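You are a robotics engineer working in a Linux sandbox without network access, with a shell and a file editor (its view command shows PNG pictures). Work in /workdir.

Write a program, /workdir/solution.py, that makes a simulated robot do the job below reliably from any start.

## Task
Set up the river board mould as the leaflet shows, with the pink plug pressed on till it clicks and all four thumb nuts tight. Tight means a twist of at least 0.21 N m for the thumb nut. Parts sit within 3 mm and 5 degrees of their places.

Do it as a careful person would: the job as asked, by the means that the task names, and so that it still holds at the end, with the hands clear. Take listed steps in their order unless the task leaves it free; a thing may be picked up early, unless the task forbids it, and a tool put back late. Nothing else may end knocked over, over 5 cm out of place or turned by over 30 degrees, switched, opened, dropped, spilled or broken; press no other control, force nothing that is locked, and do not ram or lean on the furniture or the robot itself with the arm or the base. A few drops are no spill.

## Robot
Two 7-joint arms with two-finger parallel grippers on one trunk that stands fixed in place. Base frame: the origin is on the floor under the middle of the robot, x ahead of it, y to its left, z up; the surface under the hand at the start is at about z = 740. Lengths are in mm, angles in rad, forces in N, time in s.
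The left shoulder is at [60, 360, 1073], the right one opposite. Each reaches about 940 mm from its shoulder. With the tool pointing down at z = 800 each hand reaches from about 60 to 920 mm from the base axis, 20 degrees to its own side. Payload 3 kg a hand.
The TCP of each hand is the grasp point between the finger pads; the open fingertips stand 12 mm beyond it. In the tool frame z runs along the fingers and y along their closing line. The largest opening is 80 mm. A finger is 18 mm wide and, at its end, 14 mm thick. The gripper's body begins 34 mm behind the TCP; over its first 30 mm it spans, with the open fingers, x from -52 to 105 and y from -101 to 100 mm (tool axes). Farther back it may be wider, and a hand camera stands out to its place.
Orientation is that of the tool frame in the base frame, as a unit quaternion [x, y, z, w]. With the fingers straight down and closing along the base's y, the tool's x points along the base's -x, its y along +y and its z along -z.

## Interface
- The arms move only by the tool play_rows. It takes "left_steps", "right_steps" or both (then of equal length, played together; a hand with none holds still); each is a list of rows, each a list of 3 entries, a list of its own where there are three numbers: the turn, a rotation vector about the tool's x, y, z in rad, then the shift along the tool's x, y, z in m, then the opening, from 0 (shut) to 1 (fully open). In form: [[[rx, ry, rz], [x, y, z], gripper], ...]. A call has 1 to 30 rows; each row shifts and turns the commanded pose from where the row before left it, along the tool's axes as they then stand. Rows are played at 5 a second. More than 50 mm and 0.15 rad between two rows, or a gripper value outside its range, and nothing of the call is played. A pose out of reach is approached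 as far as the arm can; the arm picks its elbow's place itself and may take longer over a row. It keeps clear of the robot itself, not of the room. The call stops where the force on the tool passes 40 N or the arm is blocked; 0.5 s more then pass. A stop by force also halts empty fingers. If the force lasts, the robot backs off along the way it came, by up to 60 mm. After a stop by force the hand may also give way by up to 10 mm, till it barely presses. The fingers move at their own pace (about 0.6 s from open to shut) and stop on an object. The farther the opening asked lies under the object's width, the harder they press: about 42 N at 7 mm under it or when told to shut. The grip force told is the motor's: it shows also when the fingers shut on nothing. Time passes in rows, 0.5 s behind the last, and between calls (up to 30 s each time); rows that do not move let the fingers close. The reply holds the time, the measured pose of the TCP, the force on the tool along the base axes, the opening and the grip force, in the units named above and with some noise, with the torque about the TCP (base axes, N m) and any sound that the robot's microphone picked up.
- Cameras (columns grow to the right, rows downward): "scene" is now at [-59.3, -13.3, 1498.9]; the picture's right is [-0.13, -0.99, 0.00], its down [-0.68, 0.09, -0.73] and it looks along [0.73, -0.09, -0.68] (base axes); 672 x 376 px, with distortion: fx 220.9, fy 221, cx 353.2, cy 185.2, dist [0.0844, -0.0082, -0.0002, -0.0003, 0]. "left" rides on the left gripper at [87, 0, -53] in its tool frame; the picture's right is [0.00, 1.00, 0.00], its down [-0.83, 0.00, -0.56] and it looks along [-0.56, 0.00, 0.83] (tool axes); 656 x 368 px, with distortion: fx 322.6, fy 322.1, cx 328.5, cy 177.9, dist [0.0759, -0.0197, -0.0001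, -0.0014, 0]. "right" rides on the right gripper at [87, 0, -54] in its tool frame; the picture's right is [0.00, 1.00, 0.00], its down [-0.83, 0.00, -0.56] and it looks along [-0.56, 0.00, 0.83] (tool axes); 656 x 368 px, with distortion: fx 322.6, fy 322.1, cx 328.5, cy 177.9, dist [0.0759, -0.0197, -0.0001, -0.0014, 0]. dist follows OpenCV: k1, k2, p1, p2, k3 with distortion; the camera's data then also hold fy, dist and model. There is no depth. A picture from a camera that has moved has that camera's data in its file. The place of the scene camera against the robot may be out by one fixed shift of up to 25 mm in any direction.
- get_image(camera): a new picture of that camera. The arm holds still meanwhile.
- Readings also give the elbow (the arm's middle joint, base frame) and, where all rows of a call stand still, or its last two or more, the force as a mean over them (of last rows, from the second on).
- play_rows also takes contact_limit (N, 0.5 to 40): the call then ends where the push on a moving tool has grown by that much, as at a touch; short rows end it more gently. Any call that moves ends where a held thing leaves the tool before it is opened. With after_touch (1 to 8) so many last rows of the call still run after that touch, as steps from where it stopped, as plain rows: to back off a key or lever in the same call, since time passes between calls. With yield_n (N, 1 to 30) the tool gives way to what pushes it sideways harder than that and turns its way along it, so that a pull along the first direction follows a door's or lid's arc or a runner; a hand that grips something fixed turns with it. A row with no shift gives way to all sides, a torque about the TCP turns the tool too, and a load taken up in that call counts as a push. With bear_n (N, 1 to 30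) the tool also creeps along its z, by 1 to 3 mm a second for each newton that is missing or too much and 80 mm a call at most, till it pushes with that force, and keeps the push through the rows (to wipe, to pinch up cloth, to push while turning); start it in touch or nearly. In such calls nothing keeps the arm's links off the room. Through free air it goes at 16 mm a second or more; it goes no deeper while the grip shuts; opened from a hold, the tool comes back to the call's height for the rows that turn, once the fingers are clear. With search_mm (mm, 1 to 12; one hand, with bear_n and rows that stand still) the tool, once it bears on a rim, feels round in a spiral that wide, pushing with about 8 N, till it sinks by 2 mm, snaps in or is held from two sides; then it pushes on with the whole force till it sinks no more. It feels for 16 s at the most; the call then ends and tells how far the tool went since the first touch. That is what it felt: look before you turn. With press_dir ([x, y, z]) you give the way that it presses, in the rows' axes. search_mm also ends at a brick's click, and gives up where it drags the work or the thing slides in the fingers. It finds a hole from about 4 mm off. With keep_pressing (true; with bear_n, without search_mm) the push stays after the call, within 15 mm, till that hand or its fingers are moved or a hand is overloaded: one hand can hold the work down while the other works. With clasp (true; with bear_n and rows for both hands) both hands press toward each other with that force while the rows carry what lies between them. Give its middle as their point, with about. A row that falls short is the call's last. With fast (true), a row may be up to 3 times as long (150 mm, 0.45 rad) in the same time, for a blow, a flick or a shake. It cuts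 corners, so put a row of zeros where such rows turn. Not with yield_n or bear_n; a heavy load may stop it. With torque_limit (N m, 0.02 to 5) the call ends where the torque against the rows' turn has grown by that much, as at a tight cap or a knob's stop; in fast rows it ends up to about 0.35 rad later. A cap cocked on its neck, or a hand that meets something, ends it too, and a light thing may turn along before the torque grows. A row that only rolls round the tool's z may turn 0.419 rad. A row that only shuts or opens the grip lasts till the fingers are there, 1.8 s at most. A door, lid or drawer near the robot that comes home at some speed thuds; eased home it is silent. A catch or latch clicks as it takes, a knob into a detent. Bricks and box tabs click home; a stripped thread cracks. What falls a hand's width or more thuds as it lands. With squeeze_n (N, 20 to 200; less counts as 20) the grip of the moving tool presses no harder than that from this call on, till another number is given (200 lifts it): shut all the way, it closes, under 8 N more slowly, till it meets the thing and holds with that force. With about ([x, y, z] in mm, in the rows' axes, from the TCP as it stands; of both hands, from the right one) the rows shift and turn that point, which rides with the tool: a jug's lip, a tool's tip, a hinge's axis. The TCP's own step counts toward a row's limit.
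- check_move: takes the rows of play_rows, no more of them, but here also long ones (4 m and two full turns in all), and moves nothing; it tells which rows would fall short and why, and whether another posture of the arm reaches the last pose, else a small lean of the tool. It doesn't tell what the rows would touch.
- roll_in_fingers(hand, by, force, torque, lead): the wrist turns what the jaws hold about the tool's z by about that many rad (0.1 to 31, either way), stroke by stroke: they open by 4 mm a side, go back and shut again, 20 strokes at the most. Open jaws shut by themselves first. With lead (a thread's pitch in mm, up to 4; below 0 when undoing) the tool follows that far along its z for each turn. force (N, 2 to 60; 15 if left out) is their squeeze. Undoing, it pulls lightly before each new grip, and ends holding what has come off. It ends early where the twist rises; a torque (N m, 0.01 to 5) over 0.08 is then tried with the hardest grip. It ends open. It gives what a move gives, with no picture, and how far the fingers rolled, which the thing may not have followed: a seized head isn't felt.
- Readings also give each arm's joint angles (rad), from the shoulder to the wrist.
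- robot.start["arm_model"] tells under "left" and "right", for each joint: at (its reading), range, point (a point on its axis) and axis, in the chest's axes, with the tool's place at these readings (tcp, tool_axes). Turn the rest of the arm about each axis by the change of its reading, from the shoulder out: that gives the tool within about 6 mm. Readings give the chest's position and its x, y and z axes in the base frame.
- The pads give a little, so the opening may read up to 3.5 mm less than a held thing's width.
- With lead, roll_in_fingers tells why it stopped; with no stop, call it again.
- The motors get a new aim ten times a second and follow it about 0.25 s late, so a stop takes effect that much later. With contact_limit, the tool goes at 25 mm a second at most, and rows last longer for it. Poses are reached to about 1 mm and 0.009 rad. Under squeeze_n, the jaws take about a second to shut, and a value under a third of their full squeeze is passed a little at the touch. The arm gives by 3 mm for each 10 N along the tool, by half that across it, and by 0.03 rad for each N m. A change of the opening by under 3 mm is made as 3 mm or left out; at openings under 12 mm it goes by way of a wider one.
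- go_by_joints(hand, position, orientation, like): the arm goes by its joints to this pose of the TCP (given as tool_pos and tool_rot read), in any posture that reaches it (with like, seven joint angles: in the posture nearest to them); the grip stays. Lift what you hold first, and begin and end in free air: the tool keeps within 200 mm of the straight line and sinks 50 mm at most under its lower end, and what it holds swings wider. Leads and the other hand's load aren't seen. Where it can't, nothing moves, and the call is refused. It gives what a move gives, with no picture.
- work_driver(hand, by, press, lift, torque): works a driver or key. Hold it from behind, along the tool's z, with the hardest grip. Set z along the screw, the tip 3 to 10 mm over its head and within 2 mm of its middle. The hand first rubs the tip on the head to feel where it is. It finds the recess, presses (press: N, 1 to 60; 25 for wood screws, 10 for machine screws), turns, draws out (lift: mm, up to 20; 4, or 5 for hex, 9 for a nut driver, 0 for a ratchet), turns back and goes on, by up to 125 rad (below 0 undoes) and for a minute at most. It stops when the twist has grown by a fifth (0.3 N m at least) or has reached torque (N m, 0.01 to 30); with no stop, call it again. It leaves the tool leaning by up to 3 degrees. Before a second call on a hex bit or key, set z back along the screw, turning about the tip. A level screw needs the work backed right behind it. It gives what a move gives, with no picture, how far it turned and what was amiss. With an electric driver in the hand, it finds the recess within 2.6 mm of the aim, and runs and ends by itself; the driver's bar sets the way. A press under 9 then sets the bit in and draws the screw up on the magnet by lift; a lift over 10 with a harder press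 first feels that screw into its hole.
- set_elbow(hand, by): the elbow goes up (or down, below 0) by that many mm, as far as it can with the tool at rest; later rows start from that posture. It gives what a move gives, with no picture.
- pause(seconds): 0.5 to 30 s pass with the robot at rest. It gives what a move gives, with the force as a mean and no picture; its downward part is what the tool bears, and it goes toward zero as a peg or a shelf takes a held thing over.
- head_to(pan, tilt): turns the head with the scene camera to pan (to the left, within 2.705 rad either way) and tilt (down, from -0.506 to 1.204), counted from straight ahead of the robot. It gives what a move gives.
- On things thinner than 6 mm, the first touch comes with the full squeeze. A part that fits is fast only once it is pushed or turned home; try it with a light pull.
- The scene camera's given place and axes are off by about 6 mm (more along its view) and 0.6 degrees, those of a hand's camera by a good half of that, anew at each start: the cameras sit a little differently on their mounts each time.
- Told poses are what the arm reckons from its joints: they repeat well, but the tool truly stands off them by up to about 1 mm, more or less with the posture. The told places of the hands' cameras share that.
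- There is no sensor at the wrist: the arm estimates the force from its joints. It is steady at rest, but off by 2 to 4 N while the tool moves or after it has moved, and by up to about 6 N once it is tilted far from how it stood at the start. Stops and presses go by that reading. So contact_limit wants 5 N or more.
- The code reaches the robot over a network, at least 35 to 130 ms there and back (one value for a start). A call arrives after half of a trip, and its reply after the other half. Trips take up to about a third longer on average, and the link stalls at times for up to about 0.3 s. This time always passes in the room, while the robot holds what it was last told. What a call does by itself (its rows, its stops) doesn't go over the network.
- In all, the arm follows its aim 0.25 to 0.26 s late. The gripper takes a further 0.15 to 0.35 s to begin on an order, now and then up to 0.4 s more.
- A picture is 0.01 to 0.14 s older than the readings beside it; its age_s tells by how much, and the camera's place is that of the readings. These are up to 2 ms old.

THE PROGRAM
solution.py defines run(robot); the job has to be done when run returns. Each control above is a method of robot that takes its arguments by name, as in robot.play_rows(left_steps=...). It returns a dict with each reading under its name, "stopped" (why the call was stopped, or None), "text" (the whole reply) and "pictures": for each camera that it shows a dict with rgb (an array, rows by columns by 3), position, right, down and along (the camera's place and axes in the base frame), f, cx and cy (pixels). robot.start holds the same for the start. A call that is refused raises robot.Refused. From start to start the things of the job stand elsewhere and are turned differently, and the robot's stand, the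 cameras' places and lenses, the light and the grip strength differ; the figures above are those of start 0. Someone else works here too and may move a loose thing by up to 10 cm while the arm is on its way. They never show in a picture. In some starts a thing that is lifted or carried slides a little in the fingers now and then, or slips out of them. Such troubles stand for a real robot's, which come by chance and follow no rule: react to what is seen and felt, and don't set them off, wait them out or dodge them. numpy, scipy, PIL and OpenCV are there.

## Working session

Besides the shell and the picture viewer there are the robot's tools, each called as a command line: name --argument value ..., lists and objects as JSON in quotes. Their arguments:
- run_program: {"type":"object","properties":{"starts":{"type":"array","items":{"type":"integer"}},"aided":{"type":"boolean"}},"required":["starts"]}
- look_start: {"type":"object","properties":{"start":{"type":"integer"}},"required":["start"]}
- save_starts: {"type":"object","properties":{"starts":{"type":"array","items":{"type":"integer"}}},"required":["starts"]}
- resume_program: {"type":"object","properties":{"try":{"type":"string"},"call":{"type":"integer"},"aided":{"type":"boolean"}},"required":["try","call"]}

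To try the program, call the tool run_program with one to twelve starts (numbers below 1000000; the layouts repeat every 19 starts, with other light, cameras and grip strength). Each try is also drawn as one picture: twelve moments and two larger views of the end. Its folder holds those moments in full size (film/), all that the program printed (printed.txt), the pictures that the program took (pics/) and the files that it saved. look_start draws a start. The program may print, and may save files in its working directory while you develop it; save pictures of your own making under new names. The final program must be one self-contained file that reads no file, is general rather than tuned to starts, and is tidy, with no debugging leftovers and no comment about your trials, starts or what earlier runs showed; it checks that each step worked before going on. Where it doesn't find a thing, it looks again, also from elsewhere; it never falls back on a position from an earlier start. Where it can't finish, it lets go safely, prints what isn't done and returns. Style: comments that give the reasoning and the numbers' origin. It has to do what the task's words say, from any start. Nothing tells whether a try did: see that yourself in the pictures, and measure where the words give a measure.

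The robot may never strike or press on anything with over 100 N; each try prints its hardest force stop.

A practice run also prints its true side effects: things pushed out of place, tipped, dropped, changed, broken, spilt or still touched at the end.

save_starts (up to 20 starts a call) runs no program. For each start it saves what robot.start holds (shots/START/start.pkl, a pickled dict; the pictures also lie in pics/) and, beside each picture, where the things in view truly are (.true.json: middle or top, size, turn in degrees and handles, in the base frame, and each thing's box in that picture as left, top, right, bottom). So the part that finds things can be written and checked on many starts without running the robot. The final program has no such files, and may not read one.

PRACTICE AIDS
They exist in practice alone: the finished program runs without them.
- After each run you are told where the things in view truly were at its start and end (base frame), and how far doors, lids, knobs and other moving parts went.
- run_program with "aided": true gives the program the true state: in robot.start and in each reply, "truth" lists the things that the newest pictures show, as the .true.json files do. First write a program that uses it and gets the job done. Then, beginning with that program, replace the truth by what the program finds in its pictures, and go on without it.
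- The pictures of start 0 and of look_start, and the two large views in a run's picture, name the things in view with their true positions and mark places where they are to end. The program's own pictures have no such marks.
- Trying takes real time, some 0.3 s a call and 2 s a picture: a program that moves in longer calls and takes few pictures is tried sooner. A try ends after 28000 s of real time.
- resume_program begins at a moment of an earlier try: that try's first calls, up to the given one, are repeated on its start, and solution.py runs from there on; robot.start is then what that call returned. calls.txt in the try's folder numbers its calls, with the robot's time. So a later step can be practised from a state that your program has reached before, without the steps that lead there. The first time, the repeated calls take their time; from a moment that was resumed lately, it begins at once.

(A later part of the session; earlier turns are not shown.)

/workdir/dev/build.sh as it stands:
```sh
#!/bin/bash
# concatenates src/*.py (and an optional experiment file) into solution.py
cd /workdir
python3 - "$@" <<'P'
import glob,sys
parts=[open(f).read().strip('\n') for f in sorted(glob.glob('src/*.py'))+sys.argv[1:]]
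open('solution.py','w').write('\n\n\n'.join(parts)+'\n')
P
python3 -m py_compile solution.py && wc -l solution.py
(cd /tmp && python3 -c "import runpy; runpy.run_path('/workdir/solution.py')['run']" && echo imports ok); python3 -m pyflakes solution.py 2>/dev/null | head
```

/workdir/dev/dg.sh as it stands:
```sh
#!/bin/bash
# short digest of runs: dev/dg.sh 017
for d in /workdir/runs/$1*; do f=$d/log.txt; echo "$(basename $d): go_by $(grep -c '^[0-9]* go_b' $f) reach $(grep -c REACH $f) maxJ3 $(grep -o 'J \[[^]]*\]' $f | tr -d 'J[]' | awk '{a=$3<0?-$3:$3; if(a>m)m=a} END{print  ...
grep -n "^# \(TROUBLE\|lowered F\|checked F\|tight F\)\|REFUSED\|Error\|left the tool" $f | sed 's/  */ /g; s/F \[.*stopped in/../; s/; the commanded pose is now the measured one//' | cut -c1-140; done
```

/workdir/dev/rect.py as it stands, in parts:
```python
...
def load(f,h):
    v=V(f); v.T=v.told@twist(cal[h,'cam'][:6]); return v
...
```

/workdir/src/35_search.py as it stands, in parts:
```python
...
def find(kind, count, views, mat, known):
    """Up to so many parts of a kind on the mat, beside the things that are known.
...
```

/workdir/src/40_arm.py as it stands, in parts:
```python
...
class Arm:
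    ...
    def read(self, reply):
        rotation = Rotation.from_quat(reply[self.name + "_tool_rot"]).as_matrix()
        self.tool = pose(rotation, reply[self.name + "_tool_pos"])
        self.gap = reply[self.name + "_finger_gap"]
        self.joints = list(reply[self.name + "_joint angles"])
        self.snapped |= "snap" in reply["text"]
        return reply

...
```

resume_program --try "027_start36" --call 572 --aided true

```text
start 36: the program ran to its end; ended at 2787 s after 219 calls; force stops 0; side effects: none; picture: runs/029_start36/film.png
truly, at the start (base frame, mm): mould base middle [700.0, -145.0, 792.0], turned -89.0 degrees; long wall middle [743.0, 41.0, 770.0], turned -179.0 degrees; end wall middle [811.0, 171.0, 770.0], turned -89.0 degrees; walnut slab middle [717.0, 104.0, 762.0], turned 1.0 degrees; press block middle [661.0, 170.0, 760.0], turned -89.0 degrees; clamp bar middle [786.0, 226.0, 765.0], turned -89.0 degrees; long wall middle [747.0, -330.0, 770.0], turned 1.0 degrees; end wall middle [818.0, -459.0, 770.0], turned -89.0 degrees; maple slab middle [723.0, -394.0, 762.0], turned -179.0 degrees; press block middle [668.0, -460.0, 760.0], turned -89.0 degrees; clamp bar middle [794.0, -514.0, 765.0], turned -89.0 degrees; thick washer middle [750.0, 284.0, 761.0], turned -89.0 degrees; thick washer middle [815.0, 284.0, 761.0], turned -89.0 degrees; thick washer middle [760.0, -572.0, 761.0], turned -89.0 degrees; thick washer middle [825.0, -572.0, 761.0], turned -89.0 degrees; thumb nut middle [658.0, 227.0, 760.0], turned 1.0 degrees
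truly, at the end (base frame, mm): mould base middle [695.0, -143.0, 792.0], turned -90.0 degrees; long wall middle [629.0, -142.0, 790.0], turned -90.0 degrees; end wall middle [695.0, -27.0, 790.0], turned -90.0 degrees; walnut slab middle [663.0, -144.0, 782.0], turned -89.0 degrees; press block middle [696.0, -90.0, 800.0], turned -89.0 degrees; clamp bar middle [695.0, -88.0, 813.0], turned -90.0 degrees; long wall middle [763.0, -142.0, 790.0], turned 90.0 degrees; end wall middle [697.0, -258.0, 790.0], turned -89.0 degrees; maple slab middle [729.0, -143.0, 782.0], turned 91.0 degrees; press block middle [696.0, -195.0, 800.0], turned -89.0 degrees; clamp bar middle [694.0, -197.0, 813.0], turned -90.0 degrees; thick washer middle [762.0, -88.0, 819.0], turned -38.0 degrees; thick washer middle [763.0, -197.0, 819.0], turned -53.0 degrees; thumb nut middle [629.0, -87.0, 829.0], turned -77.0 degrees; thumb nut middle [763.0, -88.0, 829.0], turned 148.0 degrees; thumb nut middle [762.0, -198.0, 829.0], turned -10.0 degrees
30.0
  1 0.1 58.0 1.431 the twist at the wrist ros False
  0 0.15 45.0 0.035 the twist at the wrist ros False
  0 0.21 42.0 0.035 the twist at the wrist ros False
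  0 0.3 30.0 0.384 the twist at the wrist ros False
  1 0.3 29.0 2.583 the twist at the wrist ros False
  1 0.3 30.0 2.583 the twist at the wrist ros False
  1 0.3 30.0 2.601 the twist at the wrist ros False
  1 0.3 25.0 2.583 the twist at the wrist ros False
  0 0.4 21.0 7.994  False
  0 0.5 14.0 2.339 the twist at the wrist ros False
  0 0.6 13.0 2.443 the twist at the wrist ros False
248.0
  1 0.1 -78.0 1.815 the twist at the wrist ros False
  0 0.15 -86.0 0.035 the twist at the wrist ros False
  0 0.21 257.0 0.017 the twist at the wrist ros False
  0 0.3 254.0 0.017 the twist at the wrist ros False
  1 0.3 255.0 2.251 the twist at the wrist ros False
  1 0.3 254.0 2.251 the twist at the wrist ros False
  1 0.3 253.0 2.234 the twist at the wrist ros False
  1 0.3 258.0 2.234 the twist at the wrist ros False
  0 0.4 251.0 5.411 the twist at the wrist ros False
  0 0.5 239.0 1.99 the twist at the wrist ros False
  0 0.6 238.0 7.994  False
```

```bash
cd /workdir; dev/build.sh dev/log.py dev/x3.py
```

```text
1762 solution.py
imports ok
```

run_program --starts '[37,48,49,53,38,39]'

```text
start 37: the program ran to its end; ended at 1620 s after 522 calls; force stops 0; side effects: none; picture: runs/030_start37/film.png
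truly, at the start (base frame, mm): mould base middle [698.0, -147.0, 792.0], turned -90.0 degrees; long wall middle [743.0, 39.0, 770.0], turned -180.0 degrees; end wall middle [813.0, 168.0, 770.0], turned -90.0 degrees; walnut slab middle [718.0, 101.0, 762.0], turned 0.0 degrees; press block middle [663.0, 168.0, 760.0], turned -90.0 degrees; clamp bar middle [788.0, 223.0, 765.0], turned -90.0 degrees; long wall middle [744.0, -333.0, 770.0], turned 0.0 degrees; end wall middle [814.0, -462.0, 770.0], turned -90.0 degrees; maple slab middle [719.0, -397.0, 762.0], turned -180.0 degrees; press block middle [664.0, -462.0, 760.0], turned -90.0 degrees; clamp bar middle [789.0, -517.0, 765.0], turned -90.0 degrees; thick washer middle [753.0, 281.0, 761.0], turned -90.0 degrees; thick washer middle [818.0, 281.0, 761.0], turned -90.0 degrees; thick washer middle [754.0, -575.0, 761.0], turned -90.0 degrees; thick washer middle [819.0, -575.0, 761.0], turned -90.0 degrees; thumb nut middle [660.0, 225.0, 760.0], turned 0.0 degrees
truly, at the end (base frame, mm): mould base middle [697.0, -148.0, 792.0], turned -90.0 degrees; long wall middle [630.0, -148.0, 790.0], turned -90.0 degrees; end wall middle [697.0, -32.0, 790.0], turned -90.0 degrees; walnut slab middle [662.0, -149.0, 782.0], turned -90.0 degrees; press block middle [697.0, -94.0, 800.0], turned -90.0 degrees; clamp bar middle [696.0, -93.0, 813.0], turned -90.0 degrees; long wall middle [764.0, -147.0, 790.0], turned 90.0 degrees; end wall middle [697.0, -263.0, 790.0], turned -89.0 degrees; maple slab middle [732.0, -148.0, 782.0], turned 90.0 degrees; press block middle [696.0, -203.0, 800.0], turned -90.0 degrees; clamp bar middle [696.0, -203.0, 813.0], turned -90.0 degrees; thick washer middle [630.0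, -93.0, 819.0], turned -136.0 degrees; thick washer middle [630.0, -203.0, 819.0], turned -134.0 degrees; thick washer middle [764.0, -93.0, 819.0], turned -59.0 degrees; thick washer middle [763.0, -203.0, 819.0], turned -59.0 degrees; thumb nut middle [630.0, -93.0, 829.0], turned -56.0 degrees
Trying again: the press block lies off its place.
The mould is set up.

start 48: the program ran to its end; ended at 1577 s after 497 calls; force stops 0; side effects: none; picture: runs/030_start48/film.png
truly, at the start (base frame, mm): mould base middle [692.0, -154.0, 792.0], turned -92.0 degrees; long wall middle [743.0, 30.0, 770.0], turned 178.0 degrees; end wall middle [818.0, 157.0, 770.0], turned -92.0 degrees; walnut slab middle [720.0, 93.0, 762.0], turned -2.0 degrees; press block middle [668.0, 162.0, 760.0], turned -92.0 degrees; clamp bar middle [794.0, 212.0, 765.0], turned -92.0 degrees; long wall middle [731.0, -342.0, 770.0], turned -2.0 degrees; end wall middle [797.0, -473.0, 770.0], turned -92.0 degrees; maple slab middle [704.0, -404.0, 762.0], turned 178.0 degrees; press block middle [647.0, -468.0, 760.0], turned -92.0 degrees; clamp bar middle [770.0, -527.0, 765.0], turned -92.0 degrees; thick washer middle [761.0, 272.0, 761.0], turned -92.0 degrees; thick washer middle [826.0, 269.0, 761.0], turned -92.0 degrees; thick washer middle [798.0, -586.0, 761.0], turned -92.0 degrees; thumb nut middle [666.0, 219.0, 760.0], turned -2.0 degrees; thumb nut middle [691.0, 277.0, 760.0], turned -2.0 degrees
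truly, at the end (base frame, mm): mould base middle [689.0, -154.0, 792.0], turned -92.0 degrees; long wall middle [622.0, -151.0, 790.0], turned -92.0 degrees; end wall middle [693.0, -38.0, 790.0], turned -92.0 degrees; walnut slab middle [655.0, -154.0, 782.0], turned -92.0 degrees; press block middle [692.0, -100.0, 800.0], turned -92.0 degrees; clamp bar middle [692.0, -99.0, 813.0], turned -92.0 degrees; long wall middle [757.0, -157.0, 790.0], turned 88.0 degrees; end wall middle [686.0, -270.0, 790.0], turned -92.0 degrees; maple slab middle [724.0, -155.0, 782.0], turned 88.0 degrees; press block middle [688.0, -209.0, 800.0], turned -92.0 degrees; clamp bar middle [688.0, -209.0, 813.0], turned -92.0 degrees; thick washer middle [624.0, -97.0, 819.0], turned -122.0 degrees; thick washer middle [620.0, -207.0, 819.0], turned -137.0 degrees; thick washer middle [759.0, -102.0, 819.0], turned -60.0 degrees; thick washer middle [755.0, -211.0, 819.0], turned -60.0 degrees; thumb nut middle [624.0, -97.0, 829.0], turned -49.0 degrees
The mould is set up.

start 49: the program ran to its end; ended at 1568 s after 512 calls; force stops 0; side effects: none; picture: runs/030_start49/film.png
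truly, at the start (base frame, mm): mould base middle [716.0, -136.0, 792.0], turned -94.0 degrees; long wall middle [773.0, 46.0, 770.0], turned 176.0 degrees; end wall middle [851.0, 170.0, 770.0], turned -94.0 degrees; walnut slab middle [752.0, 110.0, 762.0], turned -4.0 degrees; press block middle [702.0, 180.0, 760.0], turned -94.0 degrees; clamp bar middle [830.0, 227.0, 765.0], turned -94.0 degrees; long wall middle [749.0, -325.0, 770.0], turned -4.0 degrees; end wall middle [810.0, -458.0, 770.0], turned -94.0 degrees; maple slab middle [720.0, -387.0, 762.0], turned 176.0 degrees; press block middle [660.0, -449.0, 760.0], turned -94.0 degrees; clamp bar middle [782.0, -512.0, 765.0], turned -94.0 degrees; thick washer middle [799.0, 287.0, 761.0], turned -94.0 degrees; thick washer middle [864.0, 283.0, 761.0], turned -94.0 degrees; thick washer middle [743.0, -567.0, 761.0], turned -94.0 degrees; thick washer middle [808.0, -571.0, 761.0], turned -94.0 degrees; thumb nut middle [703.0, 237.0, 760.0], turned -4.0 degrees
truly, at the end (base frame, mm): mould base middle [715.0, -136.0, 792.0], turned -94.0 degrees; long wall middle [648.0, -131.0, 790.0], turned -94.0 degrees; end wall middle [724.0, -21.0, 790.0], turned -94.0 degrees; walnut slab middle [679.0, -134.0, 782.0], turned -94.0 degrees; press block middle [719.0, -82.0, 800.0], turned -94.0 degrees; clamp bar middle [718.0, -81.0, 813.0], turned -94.0 degrees; long wall middle [782.0, -141.0, 790.0], turned 86.0 degrees; end wall middle [708.0, -252.0, 790.0], turned -94.0 degrees; maple slab middle [749.0, -139.0, 782.0], turned 86.0 degrees; press block middle [711.0, -191.0, 800.0], turned -94.0 degrees; clamp bar middle [710.0, -191.0, 813.0], turned -94.0 degrees; thick washer middle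 [652.0, -77.0, 819.0], turned -124.0 degrees; thick washer middle [644.0, -186.0, 819.0], turned -138.0 degrees; thick washer middle [778.0, -195.0, 819.0], turned -54.0 degrees; thick washer middle [785.0, -86.0, 819.0], turned -26.0 degrees; thumb nut middle [785.0, -86.0, 829.0], turned -93.0 degrees
The mould is set up.

start 53: the program ran to its end; ended at 1527 s after 488 calls; force stops 0; side effects: none; picture: runs/030_start53/film.png
truly, at the start (base frame, mm): mould base middle [741.0, -147.0, 792.0], turned -90.0 degrees; long wall middle [785.0, 39.0, 770.0], turned -180.0 degrees; end wall middle [855.0, 168.0, 770.0], turned -90.0 degrees; walnut slab middle [760.0, 102.0, 762.0], turned 0.0 degrees; press block middle [705.0, 168.0, 760.0], turned -90.0 degrees; clamp bar middle [830.0, 223.0, 765.0], turned -90.0 degrees; long wall middle [786.0, -333.0, 770.0], turned 0.0 degrees; end wall middle [856.0, -462.0, 770.0], turned -90.0 degrees; maple slab middle [761.0, -396.0, 762.0], turned -180.0 degrees; press block middle [706.0, -462.0, 760.0], turned -90.0 degrees; clamp bar middle [831.0, -517.0, 765.0], turned -90.0 degrees; thick washer middle [795.0, 281.0, 761.0], turned -90.0 degrees; thick washer middle [860.0, 281.0, 761.0], turned -90.0 degrees; thick washer middle [796.0, -575.0, 761.0], turned -90.0 degrees; thick washer middle [861.0, -575.0, 761.0], turned -90.0 degrees; thumb nut middle [702.0, 225.0, 760.0], turned 0.0 degrees
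truly, at the end (base frame, mm): mould base middle [739.0, -147.0, 792.0], turned -90.0 degrees; long wall middle [671.0, -148.0, 790.0], turned -90.0 degrees; end wall middle [739.0, -32.0, 790.0], turned -90.0 degrees; walnut slab middle [704.0, -148.0, 782.0], turned -90.0 degrees; press block middle [738.0, -93.0, 800.0], turned -90.0 degrees; clamp bar middle [738.0, -92.0, 813.0], turned -90.0 degrees; long wall middle [806.0, -148.0, 790.0], turned 90.0 degrees; end wall middle [738.0, -264.0, 790.0], turned -90.0 degrees; maple slab middle [773.0, -148.0, 782.0], turned 90.0 degrees; press block middle [739.0, -203.0, 800.0], turned -90.0 degrees; clamp bar middle [738.0, -203.0, 813.0], turned -90.0 degrees; thick washer middle [672.0, -93.0, 819.0], turned -119.0 degrees; thick washer middle [671.0, -202.0, 819.0], turned -135.0 degrees; thick washer middle [805.0, -203.0, 819.0], turned -45.0 degrees; thick washer middle [805.0, -93.0, 819.0], turned -60.0 degrees; thumb nut middle [672.0, -92.0, 829.0], turned -47.0 degrees
The mould is set up.

start 38: the program ran to its end; ended at 1717 s after 571 calls; force stops 0; side effects: none; picture: runs/030_start38/film.png
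truly, at the start (base frame, mm): mould base middle [707.0, -113.0, 792.0], turned -88.0 degrees; long wall middle [745.0, 75.0, 770.0], turned -178.0 degrees; end wall middle [810.0, 206.0, 770.0], turned -88.0 degrees; walnut slab middle [718.0, 136.0, 762.0], turned 2.0 degrees; press block middle [660.0, 201.0, 760.0], turned -88.0 degrees; clamp bar middle [783.0, 260.0, 765.0], turned -88.0 degrees; long wall middle [759.0, -297.0, 770.0], turned 2.0 degrees; end wall middle [834.0, -423.0, 770.0], turned -88.0 degrees; maple slab middle [736.0, -361.0, 762.0], turned -178.0 degrees; press block middle [684.0, -429.0, 760.0], turned -88.0 degrees; clamp bar middle [811.0, -479.0, 765.0], turned -88.0 degrees; thick washer middle [746.0, 317.0, 761.0], turned -88.0 degrees; thick washer middle [811.0, 319.0, 761.0], turned -88.0 degrees; thick washer middle [778.0, -538.0, 761.0], turned -88.0 degrees; thick washer middle [843.0, -536.0, 761.0], turned -88.0 degrees; thumb nut middle [655.0, 258.0, 760.0], turned 2.0 degrees
truly, at the end (base frame, mm): mould base middle [704.0, -112.0, 792.0], turned -88.0 degrees; long wall middle [637.0, -115.0, 790.0], turned -88.0 degrees; end wall middle [700.0, 3.0, 790.0], turned -88.0 degrees; walnut slab middle [670.0, -113.0, 782.0], turned -88.0 degrees; press block middle [704.0, -59.0, 800.0], turned -88.0 degrees; clamp bar middle [702.0, -58.0, 813.0], turned -88.0 degrees; long wall middle [772.0, -110.0, 790.0], turned 92.0 degrees; end wall middle [709.0, -228.0, 790.0], turned -88.0 degrees; maple slab middle [739.0, -111.0, 782.0], turned 92.0 degrees; press block middle [707.0, -167.0, 800.0], turned -87.0 degrees; clamp bar middle [706.0, -168.0, 813.0], turned -88.0 degrees; thick washer middle [635.0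, -60.0, 819.0], turned -134.0 degrees; thick washer middle [639.0, -170.0, 819.0], turned -133.0 degrees; thick washer middle [773.0, -165.0, 819.0], turned -53.0 degrees; thick washer middle [769.0, -55.0, 819.0], turned -51.0 degrees; thumb nut middle [635.0, -60.0, 829.0], turned -55.0 degrees
Trying again: the walnut slab lies off its place.
Trying again: the thumb nut is not where it was.
The mould is set up.

start 39: the program ran to its end; ended at 1611 s after 500 calls; force stops 0; side effects: none; picture: runs/030_start39/film.png
truly, at the start (base frame, mm): mould base middle [710.0, -176.0, 792.0], turned -94.0 degrees; long wall middle [768.0, 6.0, 770.0], turned 176.0 degrees; end wall middle [847.0, 130.0, 770.0], turned -94.0 degrees; walnut slab middle [747.0, 70.0, 762.0], turned -4.0 degrees; press block middle [697.0, 140.0, 760.0], turned -94.0 degrees; clamp bar middle [825.0, 187.0, 765.0], turned -94.0 degrees; long wall middle [743.0, -365.0, 770.0], turned -4.0 degrees; end wall middle [804.0, -498.0, 770.0], turned -94.0 degrees; maple slab middle [713.0, -426.0, 762.0], turned 176.0 degrees; press block middle [654.0, -488.0, 760.0], turned -94.0 degrees; clamp bar middle [775.0, -552.0, 765.0], turned -94.0 degrees; thick washer middle [794.0, 247.0, 761.0], turned -94.0 degrees; thick washer middle [859.0, 243.0, 761.0], turned -94.0 degrees; thick washer middle [736.0, -607.0, 761.0], turned -94.0 degrees; thick washer middle [801.0, -611.0, 761.0], turned -94.0 degrees; thumb nut middle [698.0, 197.0, 760.0], turned -4.0 degrees
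truly, at the end (base frame, mm): mould base middle [708.0, -177.0, 792.0], turned -94.0 degrees; long wall middle [640.0, -172.0, 790.0], turned -94.0 degrees; end wall middle [717.0, -62.0, 790.0], turned -94.0 degrees; walnut slab middle [674.0, -175.0, 782.0], turned -94.0 degrees; press block middle [704.0, -230.0, 800.0], turned -94.0 degrees; clamp bar middle [711.0, -122.0, 813.0], turned -94.0 degrees; long wall middle [775.0, -181.0, 790.0], turned 86.0 degrees; end wall middle [699.0, -292.0, 790.0], turned -94.0 degrees; maple slab middle [743.0, -180.0, 782.0], turned 86.0 degrees; press block middle [712.0, -124.0, 800.0], turned -94.0 degrees; clamp bar middle [704.0, -231.0, 813.0], turned -94.0 degrees; thick washer middle [645.0, -117.0, 819.0], turned -125.0 degrees; thick washer middle [637.0, -226.0, 819.0], turned -139.0 degrees; thick washer middle [779.0, -128.0, 819.0], turned -57.0 degrees; thick washer middle [771.0, -237.0, 819.0], turned -54.0 degrees; thumb nut middle [645.0, -117.0, 829.0], turned -51.0 degrees
The mould is set up.
```

```bash
cd /workdir; cat > dev/chk.py <<'P'
# usage: paste "truly, at the end" lines on stdin; prints each part's error in the mould frame
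import sys,re,numpy as np
P={'long wall':[(-67,0),(67,0)],'end wall':[(0,116),(0,-116)],'walnut slab':[(-35.6,0)],'maple slab':[(34.8,0)],'press block':[(0,55),(0,-55)],'clamp bar':[(0,55),(0,-55)],'thick washer':[(x,y) for x in(-67,67) for y in(55,-55)],'mould base':[(0,0)]}; P['thumb nut']=P['thick washer']
Z={'long wall':790,'end wall':790,'walnut slab':782,'maple slab':782,'press block':800,'clamp bar':813,'thick washer':819,'thumb nut':829,'mould base':792}
for l in sys.stdin:
    T=[(n.strip(),np.array(eval(p)),float(a)) for n,p,a in re.findall(r'([a-z ]+) middle (\[.*?\]), turned (\S+)',l)]
    if not T: continue
    b=T[0]; a=np.radians(b[2]+90); R=np.array([[np.cos(a),-np.sin(a)],[np.sin(a),np.cos(a)]])
    L=np.array([(p[:2]-b[1][:2])@R for n,p,_ in T]); G=np.array([min(P[n],key=lambda g:np.hypot(*(q-g))) for (n,_,_),q in zip(T,L)],float)
    k=[i for i,t in enumerate(T) if 'slab' not in t[0] and 'block' not in t[0]]
    z,g=L[:,0]+1j*L[:,1],G[:,0]+1j*G[:,1]; r=np.sum((g[k]-g[k].mean())*np.conj(z[k]-z[k].mean())); r/=abs(r); e=(z-z[k].mean())*r+g[k].mean()-g
    print(l[:l.find('mould')][:12],len(T),'max other %.1f'%abs(e[k]).max(),'dz',max(abs(p[2]-Z[n]) for n,p,_ in T),'dyaw',max(abs((y-b[2]+45)%90-45) for n,_,y in T if 'washer' not in n and 'thumb' not in n),*['%s(%.1f,%.1f)'%(T[i][0][:6],e[i].real,e[i].imag) for i in range(len(T)) if i not in k])
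P
python3 dev/chk.py <<'E'
37 mould base middle [697.0, -148.0, 792.0], turned -90.0 degrees; long wall middle [630.0, -148.0, 790.0], turned -90.0 degrees; end wall middle [697.0, -32.0, 790.0], turned -90.0 degrees; walnut slab middle [662.0, -149.0, 782.0], turned -90.0 degrees; press block middle [697.0, -94.0, 800.0], turned -90.0 degrees; clamp bar middle [696.0, -93.0, 813.0], turned -90.0 degrees; long wall middle [764.0, -147.0, 790.0], turned 90.0 degrees; end wall middle [697.0, -263.0, 790.0], turned -89.0 degrees; maple slab middle [732.0, -148.0, 782.0], turned 90.0 degrees; press block middle [696.0, -203.0, 800.0], turned -90.0 degrees; clamp bar middle [696.0, -203.0, 813.0], turned -90.0 degrees; thick washer middle [630.0, -93.0, 819.0], turned -136.0 degrees; thick washer middle [630.0, -203.0, 819.0], turned -134.0 degrees; thick washer middle [764.0, -93.0, 819.0], turned -59.0 degrees; thick washer middle [763.0, -203.0, 819.0], turned -59.0
38 mould base middle [704.0, -112.0, 792.0], turned -88.0 degrees; long wall middle [637.0, -115.0, 790.0], turned -88.0 degrees; end wall middle [700.0, 3.0, 790.0], turned -88.0 degrees; walnut slab middle [670.0, -113.0, 782.0], turned -88.0 degrees; press block middle [704.0, -59.0, 800.0], turned -88.0 degrees; clamp bar middle [702.0, -58.0, 813.0], turned -88.0 degrees; long wall middle [772.0, -110.0, 790.0], turned 92.0 degrees; end wall middle [709.0, -228.0, 790.0], turned -88.0 degrees; maple slab middle [739.0, -111.0, 782.0], turned 92.0 degrees; press block middle [707.0, -167.0, 800.0], turned -87.0 degrees; clamp bar middle [706.0, -168.0, 813.0], turned -88.0 degrees; thick washer middle [635.0, -60.0, 819.0], turned -134.0 degrees; thick washer middle [639.0, -170.0, 819.0], turned -133.0 degrees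; thick washer middle [773.0, -165.0, 819.0], turned -53.0 degrees; thick washer middle [769.0, -55.0, 819.0], turned -51.0
39 mould base middle [708.0, -177.0, 792.0], turned -94.0 degrees; long wall middle [640.0, -172.0, 790.0], turned -94.0 degrees; end wall middle [717.0, -62.0, 790.0], turned -94.0 degrees; walnut slab middle [674.0, -175.0, 782.0], turned -94.0 degrees; press block middle [704.0, -230.0, 800.0], turned -94.0 degrees; clamp bar middle [711.0, -122.0, 813.0], turned -94.0 degrees; long wall middle [775.0, -181.0, 790.0], turned 86.0 degrees; end wall middle [699.0, -292.0, 790.0], turned -94.0 degrees; maple slab middle [743.0, -180.0, 782.0], turned 86.0 degrees; press block middle [712.0, -124.0, 800.0], turned -94.0 degrees; clamp bar middle [704.0, -231.0, 813.0], turned -94.0 degrees; thick washer middle [645.0, -117.0, 819.0], turned -125.0 degrees; thick washer middle [637.0, -226.0, 819.0], turned -139.0 degrees; thick washer middle [779.0, -128.0, 819.0], turned -57.0 degrees; thick washer middle [771.0, -237.0, 819.0], turned -54.0
48 mould base middle [689.0, -154.0, 792.0], turned -92.0 degrees; long wall middle [622.0, -151.0, 790.0], turned -92.0 degrees; end wall middle [693.0, -38.0, 790.0], turned -92.0 degrees; walnut slab middle [655.0, -154.0, 782.0], turned -92.0 degrees; press block middle [692.0, -100.0, 800.0], turned -92.0 degrees; clamp bar middle [692.0, -99.0, 813.0], turned -92.0 degrees; long wall middle [757.0, -157.0, 790.0], turned 88.0 degrees; end wall middle [686.0, -270.0, 790.0], turned -92.0 degrees; maple slab middle [724.0, -155.0, 782.0], turned 88.0 degrees; press block middle [688.0, -209.0, 800.0], turned -92.0 degrees; clamp bar middle [688.0, -209.0, 813.0], turned -92.0 degrees; thick washer middle [624.0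, -97.0, 819.0], turned -122.0 degrees; thick washer middle [620.0, -207.0, 819.0], turned -137.0 degrees; thick washer middle [759.0, -102.0, 819.0], turned -60.0 degrees; thick washer middle [755.0, -211.0, 819.0], turned -60.0
E
dev/dg.sh 030; grep "checked" runs/030_*/log.txt | grep "block\|slab" | sed 's/runs.030_start//; s/.log.txt:# checked//; s/  */ /g' | cut -c1-90
```

```text
37  15 max other 0.9 dz 0.0 dyaw 1.0 walnut(0.9,-1.2) press (0.3,-1.2) maple (0.5,-0.2) press (-0.7,-0.2)
38  15 max other 0.9 dz 0.0 dyaw 1.0 walnut(1.4,0.8) press (1.8,-1.5) maple (0.1,0.2) press (0.8,0.5)
39  15 max other 1.0 dz 0.0 dyaw 0.0 walnut(1.7,-0.7) press (0.2,1.7) maple (0.5,-0.5) press (0.2,-2.0)
48  15 max other 1.0 dz 0.0 dyaw 0.0 walnut(1.1,-1.1) press (0.6,-0.9) maple (-0.3,0.3) press (0.3,0.1)
030_start37: go_by 8 reach 0 maxJ3 0.8 tight 4 0 thuds
411:# checked False press block [ 0.03 -3.49 0. 0. 0. 0.31] sup 0.97
412:# TROUBLE fit_part the press block lies off its place
030_start38: go_by 15 reach 0 maxJ3 0.7 tight 4 0 thuds
110:# checked False walnut slab [ 0.97 0.68 -0.05 -0.01 0. 0.46] sup 0.99
111:# TROUBLE fit_part the walnut slab lies off its place
844:# TROUBLE take the thumb nut is not where it was
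030_start39: go_by 5 reach 0 maxJ3 2.5 tight 4 0 thuds
030_start48: go_by 5 reach 0 maxJ3 0.7 tight 4 0 thuds
030_start49: go_by 11 reach 0 maxJ3 0.8 tight 4 0 thuds
030_start53: go_by 4 reach 1 maxJ3 0.9 tight 4 0 thuds
37 True walnut slab [ 1.34 0.28 0.02 -0. 0. -0.13] sup 1.00
37 True maple slab [-0.04 0.75 0.14 0.01 -0. -0.1 ] sup 1.00
37 True press block [ 0.5 -0.74 0.02 -0. -0.01 -0.06] sup 0.98
37 False press block [ 0.03 -3.49 0. 0. 0. 0.31] sup 0.97
37 True press block [-0.81 -0.37 0.06 -0. -0. -0.17] sup 0.94
38 False walnut slab [ 0.97 0.68 -0.05 -0.01 0. 0.46] sup 0.99
38 True walnut slab [-0.69 0.5 0.11 -0. 0. 0.06] sup 0.98
38 True maple slab [-0.17 0.35 -0.01 0. -0. 0.06] sup 1.00
38 True press block [ 0.89 -0.64 0.04 -0. -0. 0.32] sup 0.98
38 True press block [ 0.54 -0.11 0.04 -0. -0. 0.58] sup 0.83
39 True walnut slab [ 1.06 0.74 0.12 -0. 0. -0.21] sup 0.98
39 True maple slab [ 0.61 0.7 0.08 0. -0. 0.01] sup 1.00
39 True press block [ 0.45 -0.8 -0.06 -0. -0. 0.07] sup 0.93
39 True press block [-0.35 0.64 -0.03 0. -0. 0.1 ] sup 0.84
48 True walnut slab [ 1.03 0.69 -0.04 -0. 0. 0.25] sup 0.96
48 True maple slab [-0.2 0.29 -0.09 0. -0. -0.12] sup 1.00
48 True press block [ 0.5 -0.34 0.1 0. -0.01 -0.01] sup 0.97
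48 True press block [ 0.06 -0.2 0.02 -0. -0. -0.02] sup 0.88
49 True walnut slab [ 0.39 -0.04 -0.5 -0. 0. -0.1 ] sup 0.95
49 True maple slab [ 0.05 0.21 -0.11 0.01 -0. 0.19] sup 1.00
49 True press block [ 0.23 -0.44 0.06 -0. -0. 0.1 ] sup 0.76
49 True press block [ 0.49 -0.05 0.1 0. -0.01 0.04] sup 0.96
53 True walnut slab [0.87 0.67 0.15 0. 0. 0.38] sup 1.00
53 True maple slab [ 0.37 0.31 0.2 0.01 -0. 0.18] sup 1.00
53 True press block [ 0.24 -0.77 0.03 -0. -0. 0.59] sup 0.87
53 True press block [-0.55 0.47 -0.04 -0. -0. 0.04] sup 0.99
```

```bash
cd /workdir; sed -n 384,412p runs/030_start37/log.txt | sed 's/  */ /g' | cut -c1-170; echo; awk '{match($0,/J \[[^]]*\]/); if(RSTART){s=substr($0,RSTART+3,RLENGTH-4); n=split(s,a," "); v=a[3]<0?-a[3]:a[3]; if(v>1.0) print NR": "$0}}' runs/030_start39/log.txt | sed 's/  */ /g' | cut -c1-230 | sed -n '1,6p;$p'; grep -n -B3 -A2 REACH runs/030_start53/log.txt | sed 's/  */ /g' | cut -c1-200
```

```text
 fit 97 <genexpr> press block 1 sup 1.00 [ 0.29 0.06 -0.14 -0. 0.08 0.81] 0.0s
# held [-0.17 0.11 0.51 -0.01 0.04 0.74] sup 1.00 1.00
229 play {right: 16} t 473.6 [ 686.5 -155.3 887.1] F [ 0.3 -0.3 -0.3] J [ 0.4 0.6 -0.1] gap 23.0 40.4 
230 image right
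 fit 98 <genexpr> press block 1 sup 1.00 [ 0.1 -0.04 -0.03 0. 0.02 0.03] 0.1s
 fit 99 <genexpr> press block 1 sup 1.00 [ 0.14 -0.05 0.04 0. 0.12 0.03] 0.1s
# held [-0.07 0.07 0.48 -0.01 0.06 0.77] sup 1.00 1.00
 fit 100 find_mould mould base 9 sup 0.92 [ 0.2 0.7 0.27 0. -0.01 -0.01] 0.6s
231 play {right: 8} t 476.4 [ 723.2 -204.4 833.8] F [-0.3 -0.9 -0.8] J [ 0.3 0.7 -0.1] gap 23.0 40.1 
232 play {right: 3} t 477.6 [ 722.3 -202.4 833.7] F [-0.6 0.3 0.2] J [ 0.3 0.7 -0.1] gap 23.0 40.4 
233 image right
 fit 101 <genexpr> press block 1 sup 1.00 [ 0.04 -0. 0.02 0. 0.01 -0.03] 0.0s
 fit 102 <genexpr> press block 1 sup 1.00 [ 0.07 0.01 0.16 0. 0.18 -0.05] 0.0s
# held [-0.03 0.07 0.5 -0. 0.07 0.74] sup 1.00 1.00
 fit 103 find_mould mould base 9 sup 0.76 [-0.03 0.01 0.38 -0. -0.01 -0.02] 0.7s
234 play {right: 3} t 479.7 [ 722.2 -202.1 828.5] F [-0.6 -1.1 -0.1] J [ 0.3 0.7 -0.1] gap 23.0 40.4 
235 play {right: 3} t 480.9 [ 722.2 -202.2 828.5] F [-0.8 1.1 -0.8] J [ 0.3 0.7 -0.1] gap 23.0 40.1 
236 play {right: 3} t 482.1 [ 723.1 -202.2 829.4] F [ 0. -0.4 -1.2] J [ 0.3 0.7 -0.1] gap 23.0 39.8 
237 play {right: 16, contact_limit: 8} t 486.0 [ 723.9 -201.9 809.6] F [ 0. -1. 4.6] J [ 0.3 0.8 -0.1] gap 23.0 40.2 
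# lowered True rise 16.0 [ 1.16 0.3 0.43 -0.34 -0.05 -0.04]
238 play {right: 3} t 487.2 [ 722.6 -202.6 809.5] F [ 0.7 -0.6 4.6] J [ 0.3 0.8 -0.1] gap 23.0 40.2 
239 play {right: 3} t 489.0 [ 722.5 -202.6 809.4] F [ 1.8 -0.5 0.3] J [ 0.3 0.8 -0.1] gap 30.1 0.2 
240 play {right: 8} t 491.3 [ 721.8 -201.9 887.9] F [-2.3 -1.1 -0.4] J [ 0.3 0.6 -0.1] gap 30.1 0.1 
241 play {right: 5} t 492.9 [ 669.3 -146.1 960. ] F [-0.2 1.3 -0.6] J [ 0.4 0.5 -0.1] gap 30.1 0.0 
242 image right
 fit 104 find_mould mould base 9 sup 0.98 [ 0.09 0.07 0.12 -0. 0. -0.02] 0.4s
 fit 105 lies_at press block 1 sup 0.97 [ 0.03 -3.49 0. 0. 0. 0.31] 0.0s
# checked False press block [ 0.03 -3.49 0. 0. 0. 0.31] sup 0.97
# TROUBLE fit_part the press block lies off its place

724: 426 play {right: 6} t 1133.0 [ 636.9 -227.1 885.5] F [-0.5 0. -1.4] J [ 1.2 0.7 -1.1] gap 41.5 0.0 
726: 427 play {right: 17} t 1137.1 [ 439.8 -449.8 1032.6] F [ 0.2 -0.2 -1.4] J [ 2.2 0.6 -2.5] gap 41.5 0.0 
726: 427 play {right: 17} t 1137.1 [ 439.8 -449.8 1032.6] F [ 0.2 -0.2 -1.4] J [ 2.2 0.6 -2.5] gap 41.5 0.0 
18-18 image left
19-19 play {left: 13} t 46.0 [772. 13.6 979.4] F [-1. 0.4 0.8] J [0.2 0.8 0.4] gap 79.9 0.1 
20-20 image left
21:21 play {left: 14} t 48.4 [787.8 28.7 923.5] F [-0.5 -0.2 -0.1] J [0.3 1.2 0.3] REACH gap 79.9 0.2 
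22-22 play {left: 7} t 50.4 [801.6 35. 889.6] F [-1.2 -0.5 -1. ] J [0.2 1.1 0.3] gap 79.9 0.2 
23-23 image left
```

```bash
cd /workdir; cat > dev/g2.py <<'P'
import pickle,re,sys,numpy as np,glob
for d in sys.argv[1:]:
    R=pickle.load(open(f'/workdir/runs/{d}/rec.pkl','rb')); stage={};cur=''
    for l in open(f'/workdir/runs/{d}/log.txt'):
        if l.startswith('# ===='): cur=l[7:14]+l.split('->')[-1][:12]
        m=re.match(r'(\d+) image',l)
        if m: stage[int(m.group(1))]=cur
    last=None; print(d)
    for v in R['views']:
        T=v['truth'] or []; b=[t for t in T if t['name']=='mould base']
        if not b: continue
        b=b[0]; a=np.radians(b['yaw']+90); Rm=np.array([[np.cos(a),-np.sin(a)],[np.sin(a),np.cos(a)]])
        o=[(t['name'][:2],)+tuple(((np.array(t['centre'][:2])-b['centre'][:2])@Rm).round(1)) for t in T if t['name'] in('press block','clamp bar') and 795<t['centre'][2]<815 and abs(t['centre'][1]-b['centre'][1])<70]
        if o and stage[v['id']]!=last and len([x for x in o if x[0]=='pr'])==2: print(' ',v['id'],stage[v['id']],' '.join('%s %.1f %.1f |'%x for x in sorted(o,key=lambda x:(x[2]>0,x[0])))); last=stage[v['id']]
P
python3 dev/g2.py 012_start1 023_start4 025_start9 025_start11
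```

```text
012_start1
  245 press b [  0. -55.] pr -1.2 -55.2 | pr 0.2 55.1 |
  247 clamp b [  0. -55.] pr -1.2 -55.2 | pr 0.2 55.1 |
  267 clamp b [ 0. 55.] l cl 0.8 -55.1 | pr -1.2 -55.2 | pr 0.2 55.1 |
  287 washer  [67. 55.] r cl 0.8 -55.1 | pr -1.2 -55.2 | cl -1.8 55.0 | pr 0.2 55.1 |
  307 washer  [-67.  55.] cl 0.8 -55.1 | pr -1.2 -55.2 | cl -1.8 55.0 | pr 0.2 55.1 |
  331 washer  [ 67. -55.] cl 0.8 -55.1 | pr -1.2 -55.2 | cl -1.8 55.0 | pr 0.2 55.1 |
  349 washer  [-67. -55.] cl 0.8 -55.1 | pr -1.2 -55.2 | cl -1.8 55.0 | pr 0.2 55.1 |
  368 thumb n [ 67. -55.] cl 0.8 -55.1 | pr -1.2 -55.2 | cl -1.8 55.0 | pr 0.2 55.1 |
  390 thumb n [-67. -55.] cl 0.8 -55.1 | pr -0.2 -55.1 | cl -0.8 55.1 | pr 1.2 55.2 |
  417 thumb n [-67.  55.] cl 0.8 -54.1 | pr -1.2 -54.2 | cl -0.9 56.1 | pr 0.1 56.1 |
  443 STAGE t# ==== STAGE cl 0.8 -55.1 | pr -0.2 -55.1 | cl -0.8 55.1 | pr 1.2 55.2 |
  456 thumb n [67. 55.] r cl 0.8 -55.1 | pr -0.2 -55.1 | cl -0.8 55.1 | pr 1.2 55.2 |
023_start4
  338 press b [ 0. 55.] r pr 0.1 -55.0 | pr 0.9 55.0 |
  341 clamp b [  0. -55.] pr 0.1 -55.0 | pr 0.9 55.0 |
  364 clamp b [ 0. 55.] l cl 0.1 -55.0 | pr 0.1 -55.0 | pr 0.9 55.0 |
  383 washer  [-67.  55.] cl 0.1 -55.0 | pr 0.1 -55.0 | cl -1.1 55.1 | pr 0.9 55.0 |
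  408 washer  [ 67. -55.] cl 0.1 -55.0 | pr 0.1 -55.0 | cl -1.1 55.1 | pr 0.9 55.0 |
  429 washer  [-67.  55.] cl 0.1 -55.0 | pr 0.1 -55.0 | cl -0.1 55.0 | pr 0.9 55.0 |
  445 washer  [-67. -55.] cl 0.1 -55.0 | pr 0.1 -55.0 | cl -0.1 55.0 | pr 0.9 55.0 |
  462 washer  [67. 55.] r cl 0.1 -55.0 | pr 0.1 -55.0 | cl -0.1 55.0 | pr 0.9 55.0 |
  481 thumb n [-67.  55.] cl 0.1 -55.0 | pr 0.1 -55.0 | cl -0.1 55.0 | pr 0.9 55.0 |
  507 thumb n [ 67. -55.] cl 0.1 -55.0 | pr 0.1 -55.0 | cl -0.1 55.0 | pr 0.9 55.0 |
  535 thumb n [-67. -55.] cl 0.1 -55.0 | pr 0.1 -55.0 | cl -0.1 55.0 | pr 0.9 54.0 |
  565 thumb n [-67.  55.] cl -0.9 -54.0 | pr 0.1 -54.0 | cl -1.0 56.1 | pr -0.1 55.0 |
  592 thumb n [67. 55.] r cl 0.1 -55.0 | pr 0.1 -55.0 | cl -1.1 55.1 | pr 0.9 54.0 |
025_start9
  348 press b [  0. -55.] pr 0.0 -55.0 | pr 1.0 55.0 |
  351 clamp b [ 0. 55.] l pr 0.0 -55.0 | pr 1.0 55.0 |
  378 clamp b [ 0. 55.] r pr 0.0 -55.0 | pr 1.0 55.0 |
  398 DRAG cl# ==== DRAG  pr 0.0 -55.0 | cl 0.0 55.0 | pr 1.0 55.0 |
  424 clamp b [  0. -55.] pr 0.0 -55.0 | cl 0.0 55.0 | pr 1.0 55.0 |
  445 washer  [-67.  55.] cl -1.0 -54.0 | pr 0.0 -55.0 | cl 0.0 55.0 | pr 1.0 55.0 |
  489 washer  [-67. -55.] cl -1.0 -54.0 | pr 0.0 -55.0 | cl 0.0 55.0 | pr 1.0 55.0 |
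  508 washer  [67. 55.] r cl -1.0 -54.0 | pr 0.0 -55.0 | cl 0.0 55.0 | pr 1.0 55.0 |
  529 washer  [ 67. -55.] cl -1.0 -54.0 | pr 0.0 -55.0 | cl 0.0 55.0 | pr 1.0 55.0 |
  549 thumb n [ 67. -55.] cl -1.0 -54.0 | pr 0.0 -55.0 | cl 0.0 55.0 | pr 1.0 55.0 |
  599 thumb n [-67. -55.] cl -0.0 -55.0 | pr 1.0 -55.0 | cl 0.1 54.0 | pr 0.1 54.0 |
  627 thumb n [-67.  55.] cl -1.0 -55.0 | pr 1.0 -55.0 | cl 0.1 54.0 | pr 1.1 54.0 |
  648 STAGE t# ==== STAGE cl -0.1 -54.0 | pr 0.9 -54.0 | cl 0.0 55.0 | pr 1.1 54.0 |
  663 thumb n [67. 55.] r cl -0.1 -54.0 | pr 0.9 -54.0 | cl 0.0 55.0 | pr 1.1 54.0 |
025_start11
  290 press b [ 0. 55.] l pr -0.2 -54.1 | pr -0.8 55.1 |
  295 clamp b [  0. -55.] pr -0.2 -54.1 | pr -0.8 55.1 |
  319 clamp b [ 0. 55.] l pr -0.2 -54.1 | pr -0.8 55.1 |
  344 DRAG cl# ==== DRAG  pr -0.2 -54.1 | cl 0.2 55.1 | pr -0.8 55.1 |
  413 clamp b [  0. -55.] pr -0.2 -54.1 | cl 0.2 55.1 | pr -0.8 55.1 |
  438 washer  [-67.  55.] cl -0.2 -54.1 | pr -0.2 -54.1 | cl 0.2 55.1 | pr -0.8 55.1 |
  482 washer  [67. 55.] r cl -0.2 -54.1 | pr -0.2 -54.1 | cl 0.2 55.1 | pr -0.8 55.1 |
  500 washer  [ 67. -55.] cl -0.2 -54.1 | pr -0.2 -54.1 | cl 0.2 55.1 | pr -0.8 55.1 |
  522 washer  [-67. -55.] cl -0.2 -54.1 | pr -0.2 -54.1 | cl 0.1 56.1 | pr -0.8 55.1 |
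  545 washer  [-67.  55.] cl -0.2 -54.1 | pr -0.2 -54.1 | cl 0.1 56.1 | pr -0.8 55.1 |
  562 thumb n [ 67. -55.] cl -0.2 -54.1 | pr -0.2 -54.1 | cl 0.1 56.1 | pr -0.8 55.1 |
  601 thumb n [-67.  55.] cl -0.2 -54.1 | pr -0.2 -54.1 | cl 0.1 56.1 | pr -0.8 55.1 |
  627 thumb n [ 67. -55.] cl -0.2 -54.1 | pr -0.2 -55.1 | cl 0.2 55.1 | pr 0.2 54.1 |
  655 thumb n [-67. -55.] cl -0.2 -54.1 | pr -1.2 -55.2 | cl -0.8 55.1 | pr -0.8 54.1 |
  681 STAGE t# ==== STAGE cl -0.2 -54.1 | pr -0.2 -54.1 | cl 0.2 55.1 | pr 0.2 54.1 |
  694 thumb n [67. 55.] r cl -0.2 -54.1 | pr -0.2 -54.1 | cl 0.2 55.1 | pr 0.2 54.1 |
```

```bash
cd /workdir; cat > dev/g3.py <<'P'
import re,glob,numpy as np,collections
np.set_printoptions(precision=2,suppress=True)
D=collections.defaultdict(list)
V=lambda s:np.array(s.split(),float)
for f in sorted(glob.glob('/workdir/runs/0[123]*/log.txt')):
    if int(f.split('/')[3][:3]) not in (18,21,25,27,30,31,32,33,34,35): continue
    L=open(f).read().split('\n')
    for i,l in enumerate(L):
        m=re.match(r'# ==== ([a-z ]+) \[.*?\] -> \[(.*?)\] (\w+) \[(.*?)\] \[(.*?)\]',l)
        if m: cur=(m.group(1),m.group(3)); tilt=V(m.group(5))[2]; place=V(m.group(2))
        m=re.match(r'# lowered True rise \S+ \[(.*?)\]',l)
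        if m:
            low=V(m.group(1)); P=lambda s:V(re.search(r't [\d.]+ \[(.*?)\]',s).group(1)); 
            j=i-1
            while ' play ' not in L[j]: j-=1
            p0=P(L[j]); j=i+1; p1=p0
            while j<len(L) and ' play ' in L[j] and float(re.search(r'gap \S+ (\S+)',L[j]).group(1))>5: p1=P(L[j]); j+=1
            cen=low[:3]+p1-p0; opened=low[:3]+P(L[j])-p0 if ' play ' in L[j] else cen
        m=re.match(r'# checked \w+ .*?\[(.*?)\]',l)
        if m and cur[0] in('walnut slab','maple slab','press block'):
            e=V(m.group(1)); E=np.array([e[1],-e[0]]) if 'slab' in cur[0] else e[:2]
            D[cur+(tilt!=0,)].append(np.r_[low[:2],cen[:2],opened[:2],E,e[5]])
for k,v in sorted(D.items()):
    v=np.array(v); print(k,len(v),'\n   med low/centred/opened/final/yaw',np.median(v,0),'\n   sd',v.std(0),'\n   final-centred',np.median(v[:,6:8]-v[:,2:4],0),(v[:,6:8]-v[:,2:4]).std(0))
P
python3 dev/g3.py
```

```text
('maple slab', 'right', np.False_) 22 
   med low/centred/opened/final/yaw [ 0.32  0.12  0.22  0.02  0.17  0.02  0.33 -0.18  0.06] 
   sd [0.35 0.39 0.29 0.29 0.38 0.27 0.43 0.45 0.23] 
   final-centred [ 0.15 -0.13] [0.32 0.35]
('press block', 'left', np.False_) 2 
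   med low/centred/opened/final/yaw [ 0.26 -0.35  0.26 -0.34 -0.19 -0.3   0.53 -0.66  0.15] 
   sd [0.34 0.17 0.34 0.17 0.11 0.03 0.36 0.02 0.17] 
   final-centred [ 0.27 -0.32] [0.02 0.15]
('press block', 'left', np.True_) 15 
   med low/centred/opened/final/yaw [ 0.63 -0.16  0.38 -0.12 -0.19  0.14  0.49 -0.05  0.03] 
   sd [0.47 0.21 0.33 0.22 0.42 0.33 0.42 0.34 0.18] 
   final-centred [0.05 0.19] [0.37 0.3 ]
('press block', 'right', np.False_) 21 
   med low/centred/opened/final/yaw [ 0.39  0.01  0.21 -0.01 -0.05 -0.07  0.2  -0.2   0.09] 
   sd [0.51 0.37 0.38 0.33 0.57 0.35 0.49 0.81 0.23] 
   final-centred [ 0.03 -0.11] [0.32 0.75]
('press block', 'right', np.True_) 3 
   med low/centred/opened/final/yaw [ 0.01  0.13 -0.05  0.13 -0.09  0.13 -0.25  0.25 -0.02] 
   sd [0.51 0.35 0.03 0.28 0.13 0.2  0.14 0.23 0.07] 
   final-centred [-0.19  0.11] [0.16 0.05]
('walnut slab', 'left', np.False_) 2 
   med low/centred/opened/final/yaw [ 0.59 -0.34  0.04  0.01  0.04  0.01  0.64 -1.34  0.05] 
   sd [0.09 0.01 0.46 0.35 0.46 0.35 0.17 0.02 0.39] 
   final-centred [ 0.6  -1.35] [0.29 0.33]
('walnut slab', 'left', np.True_) 16 
   med low/centred/opened/final/yaw [ 0.28 -0.22  0.23 -0.22  0.13 -0.04  0.39 -0.96  0.19] 
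   sd [0.37 0.26 0.31 0.27 0.37 0.27 0.53 0.46 0.3 ] 
   final-centred [ 0.23 -0.78] [0.34 0.42]
('walnut slab', 'right', np.False_) 7 
   med low/centred/opened/final/yaw [0.53 0.08 0.27 0.08 0.27 0.18 0.5  0.91 0.16] 
   sd [0.3  0.25 0.29 0.17 0.46 0.13 0.75 0.33 0.17] 
   final-centred [-0.07  0.61] [0.79 0.33]
('walnut slab', 'right', np.True_) 3 
   med low/centred/opened/final/yaw [-0.16  0.43 -0.16  0.43 -0.16  0.43  0.74 -0.71 -0.21] 
   sd [0.27 0.07 0.27 0.07 0.3  0.07 0.2  0.52 0.16] 
   final-centred [ 0.58 -1.14] [0.23 0.46]
```

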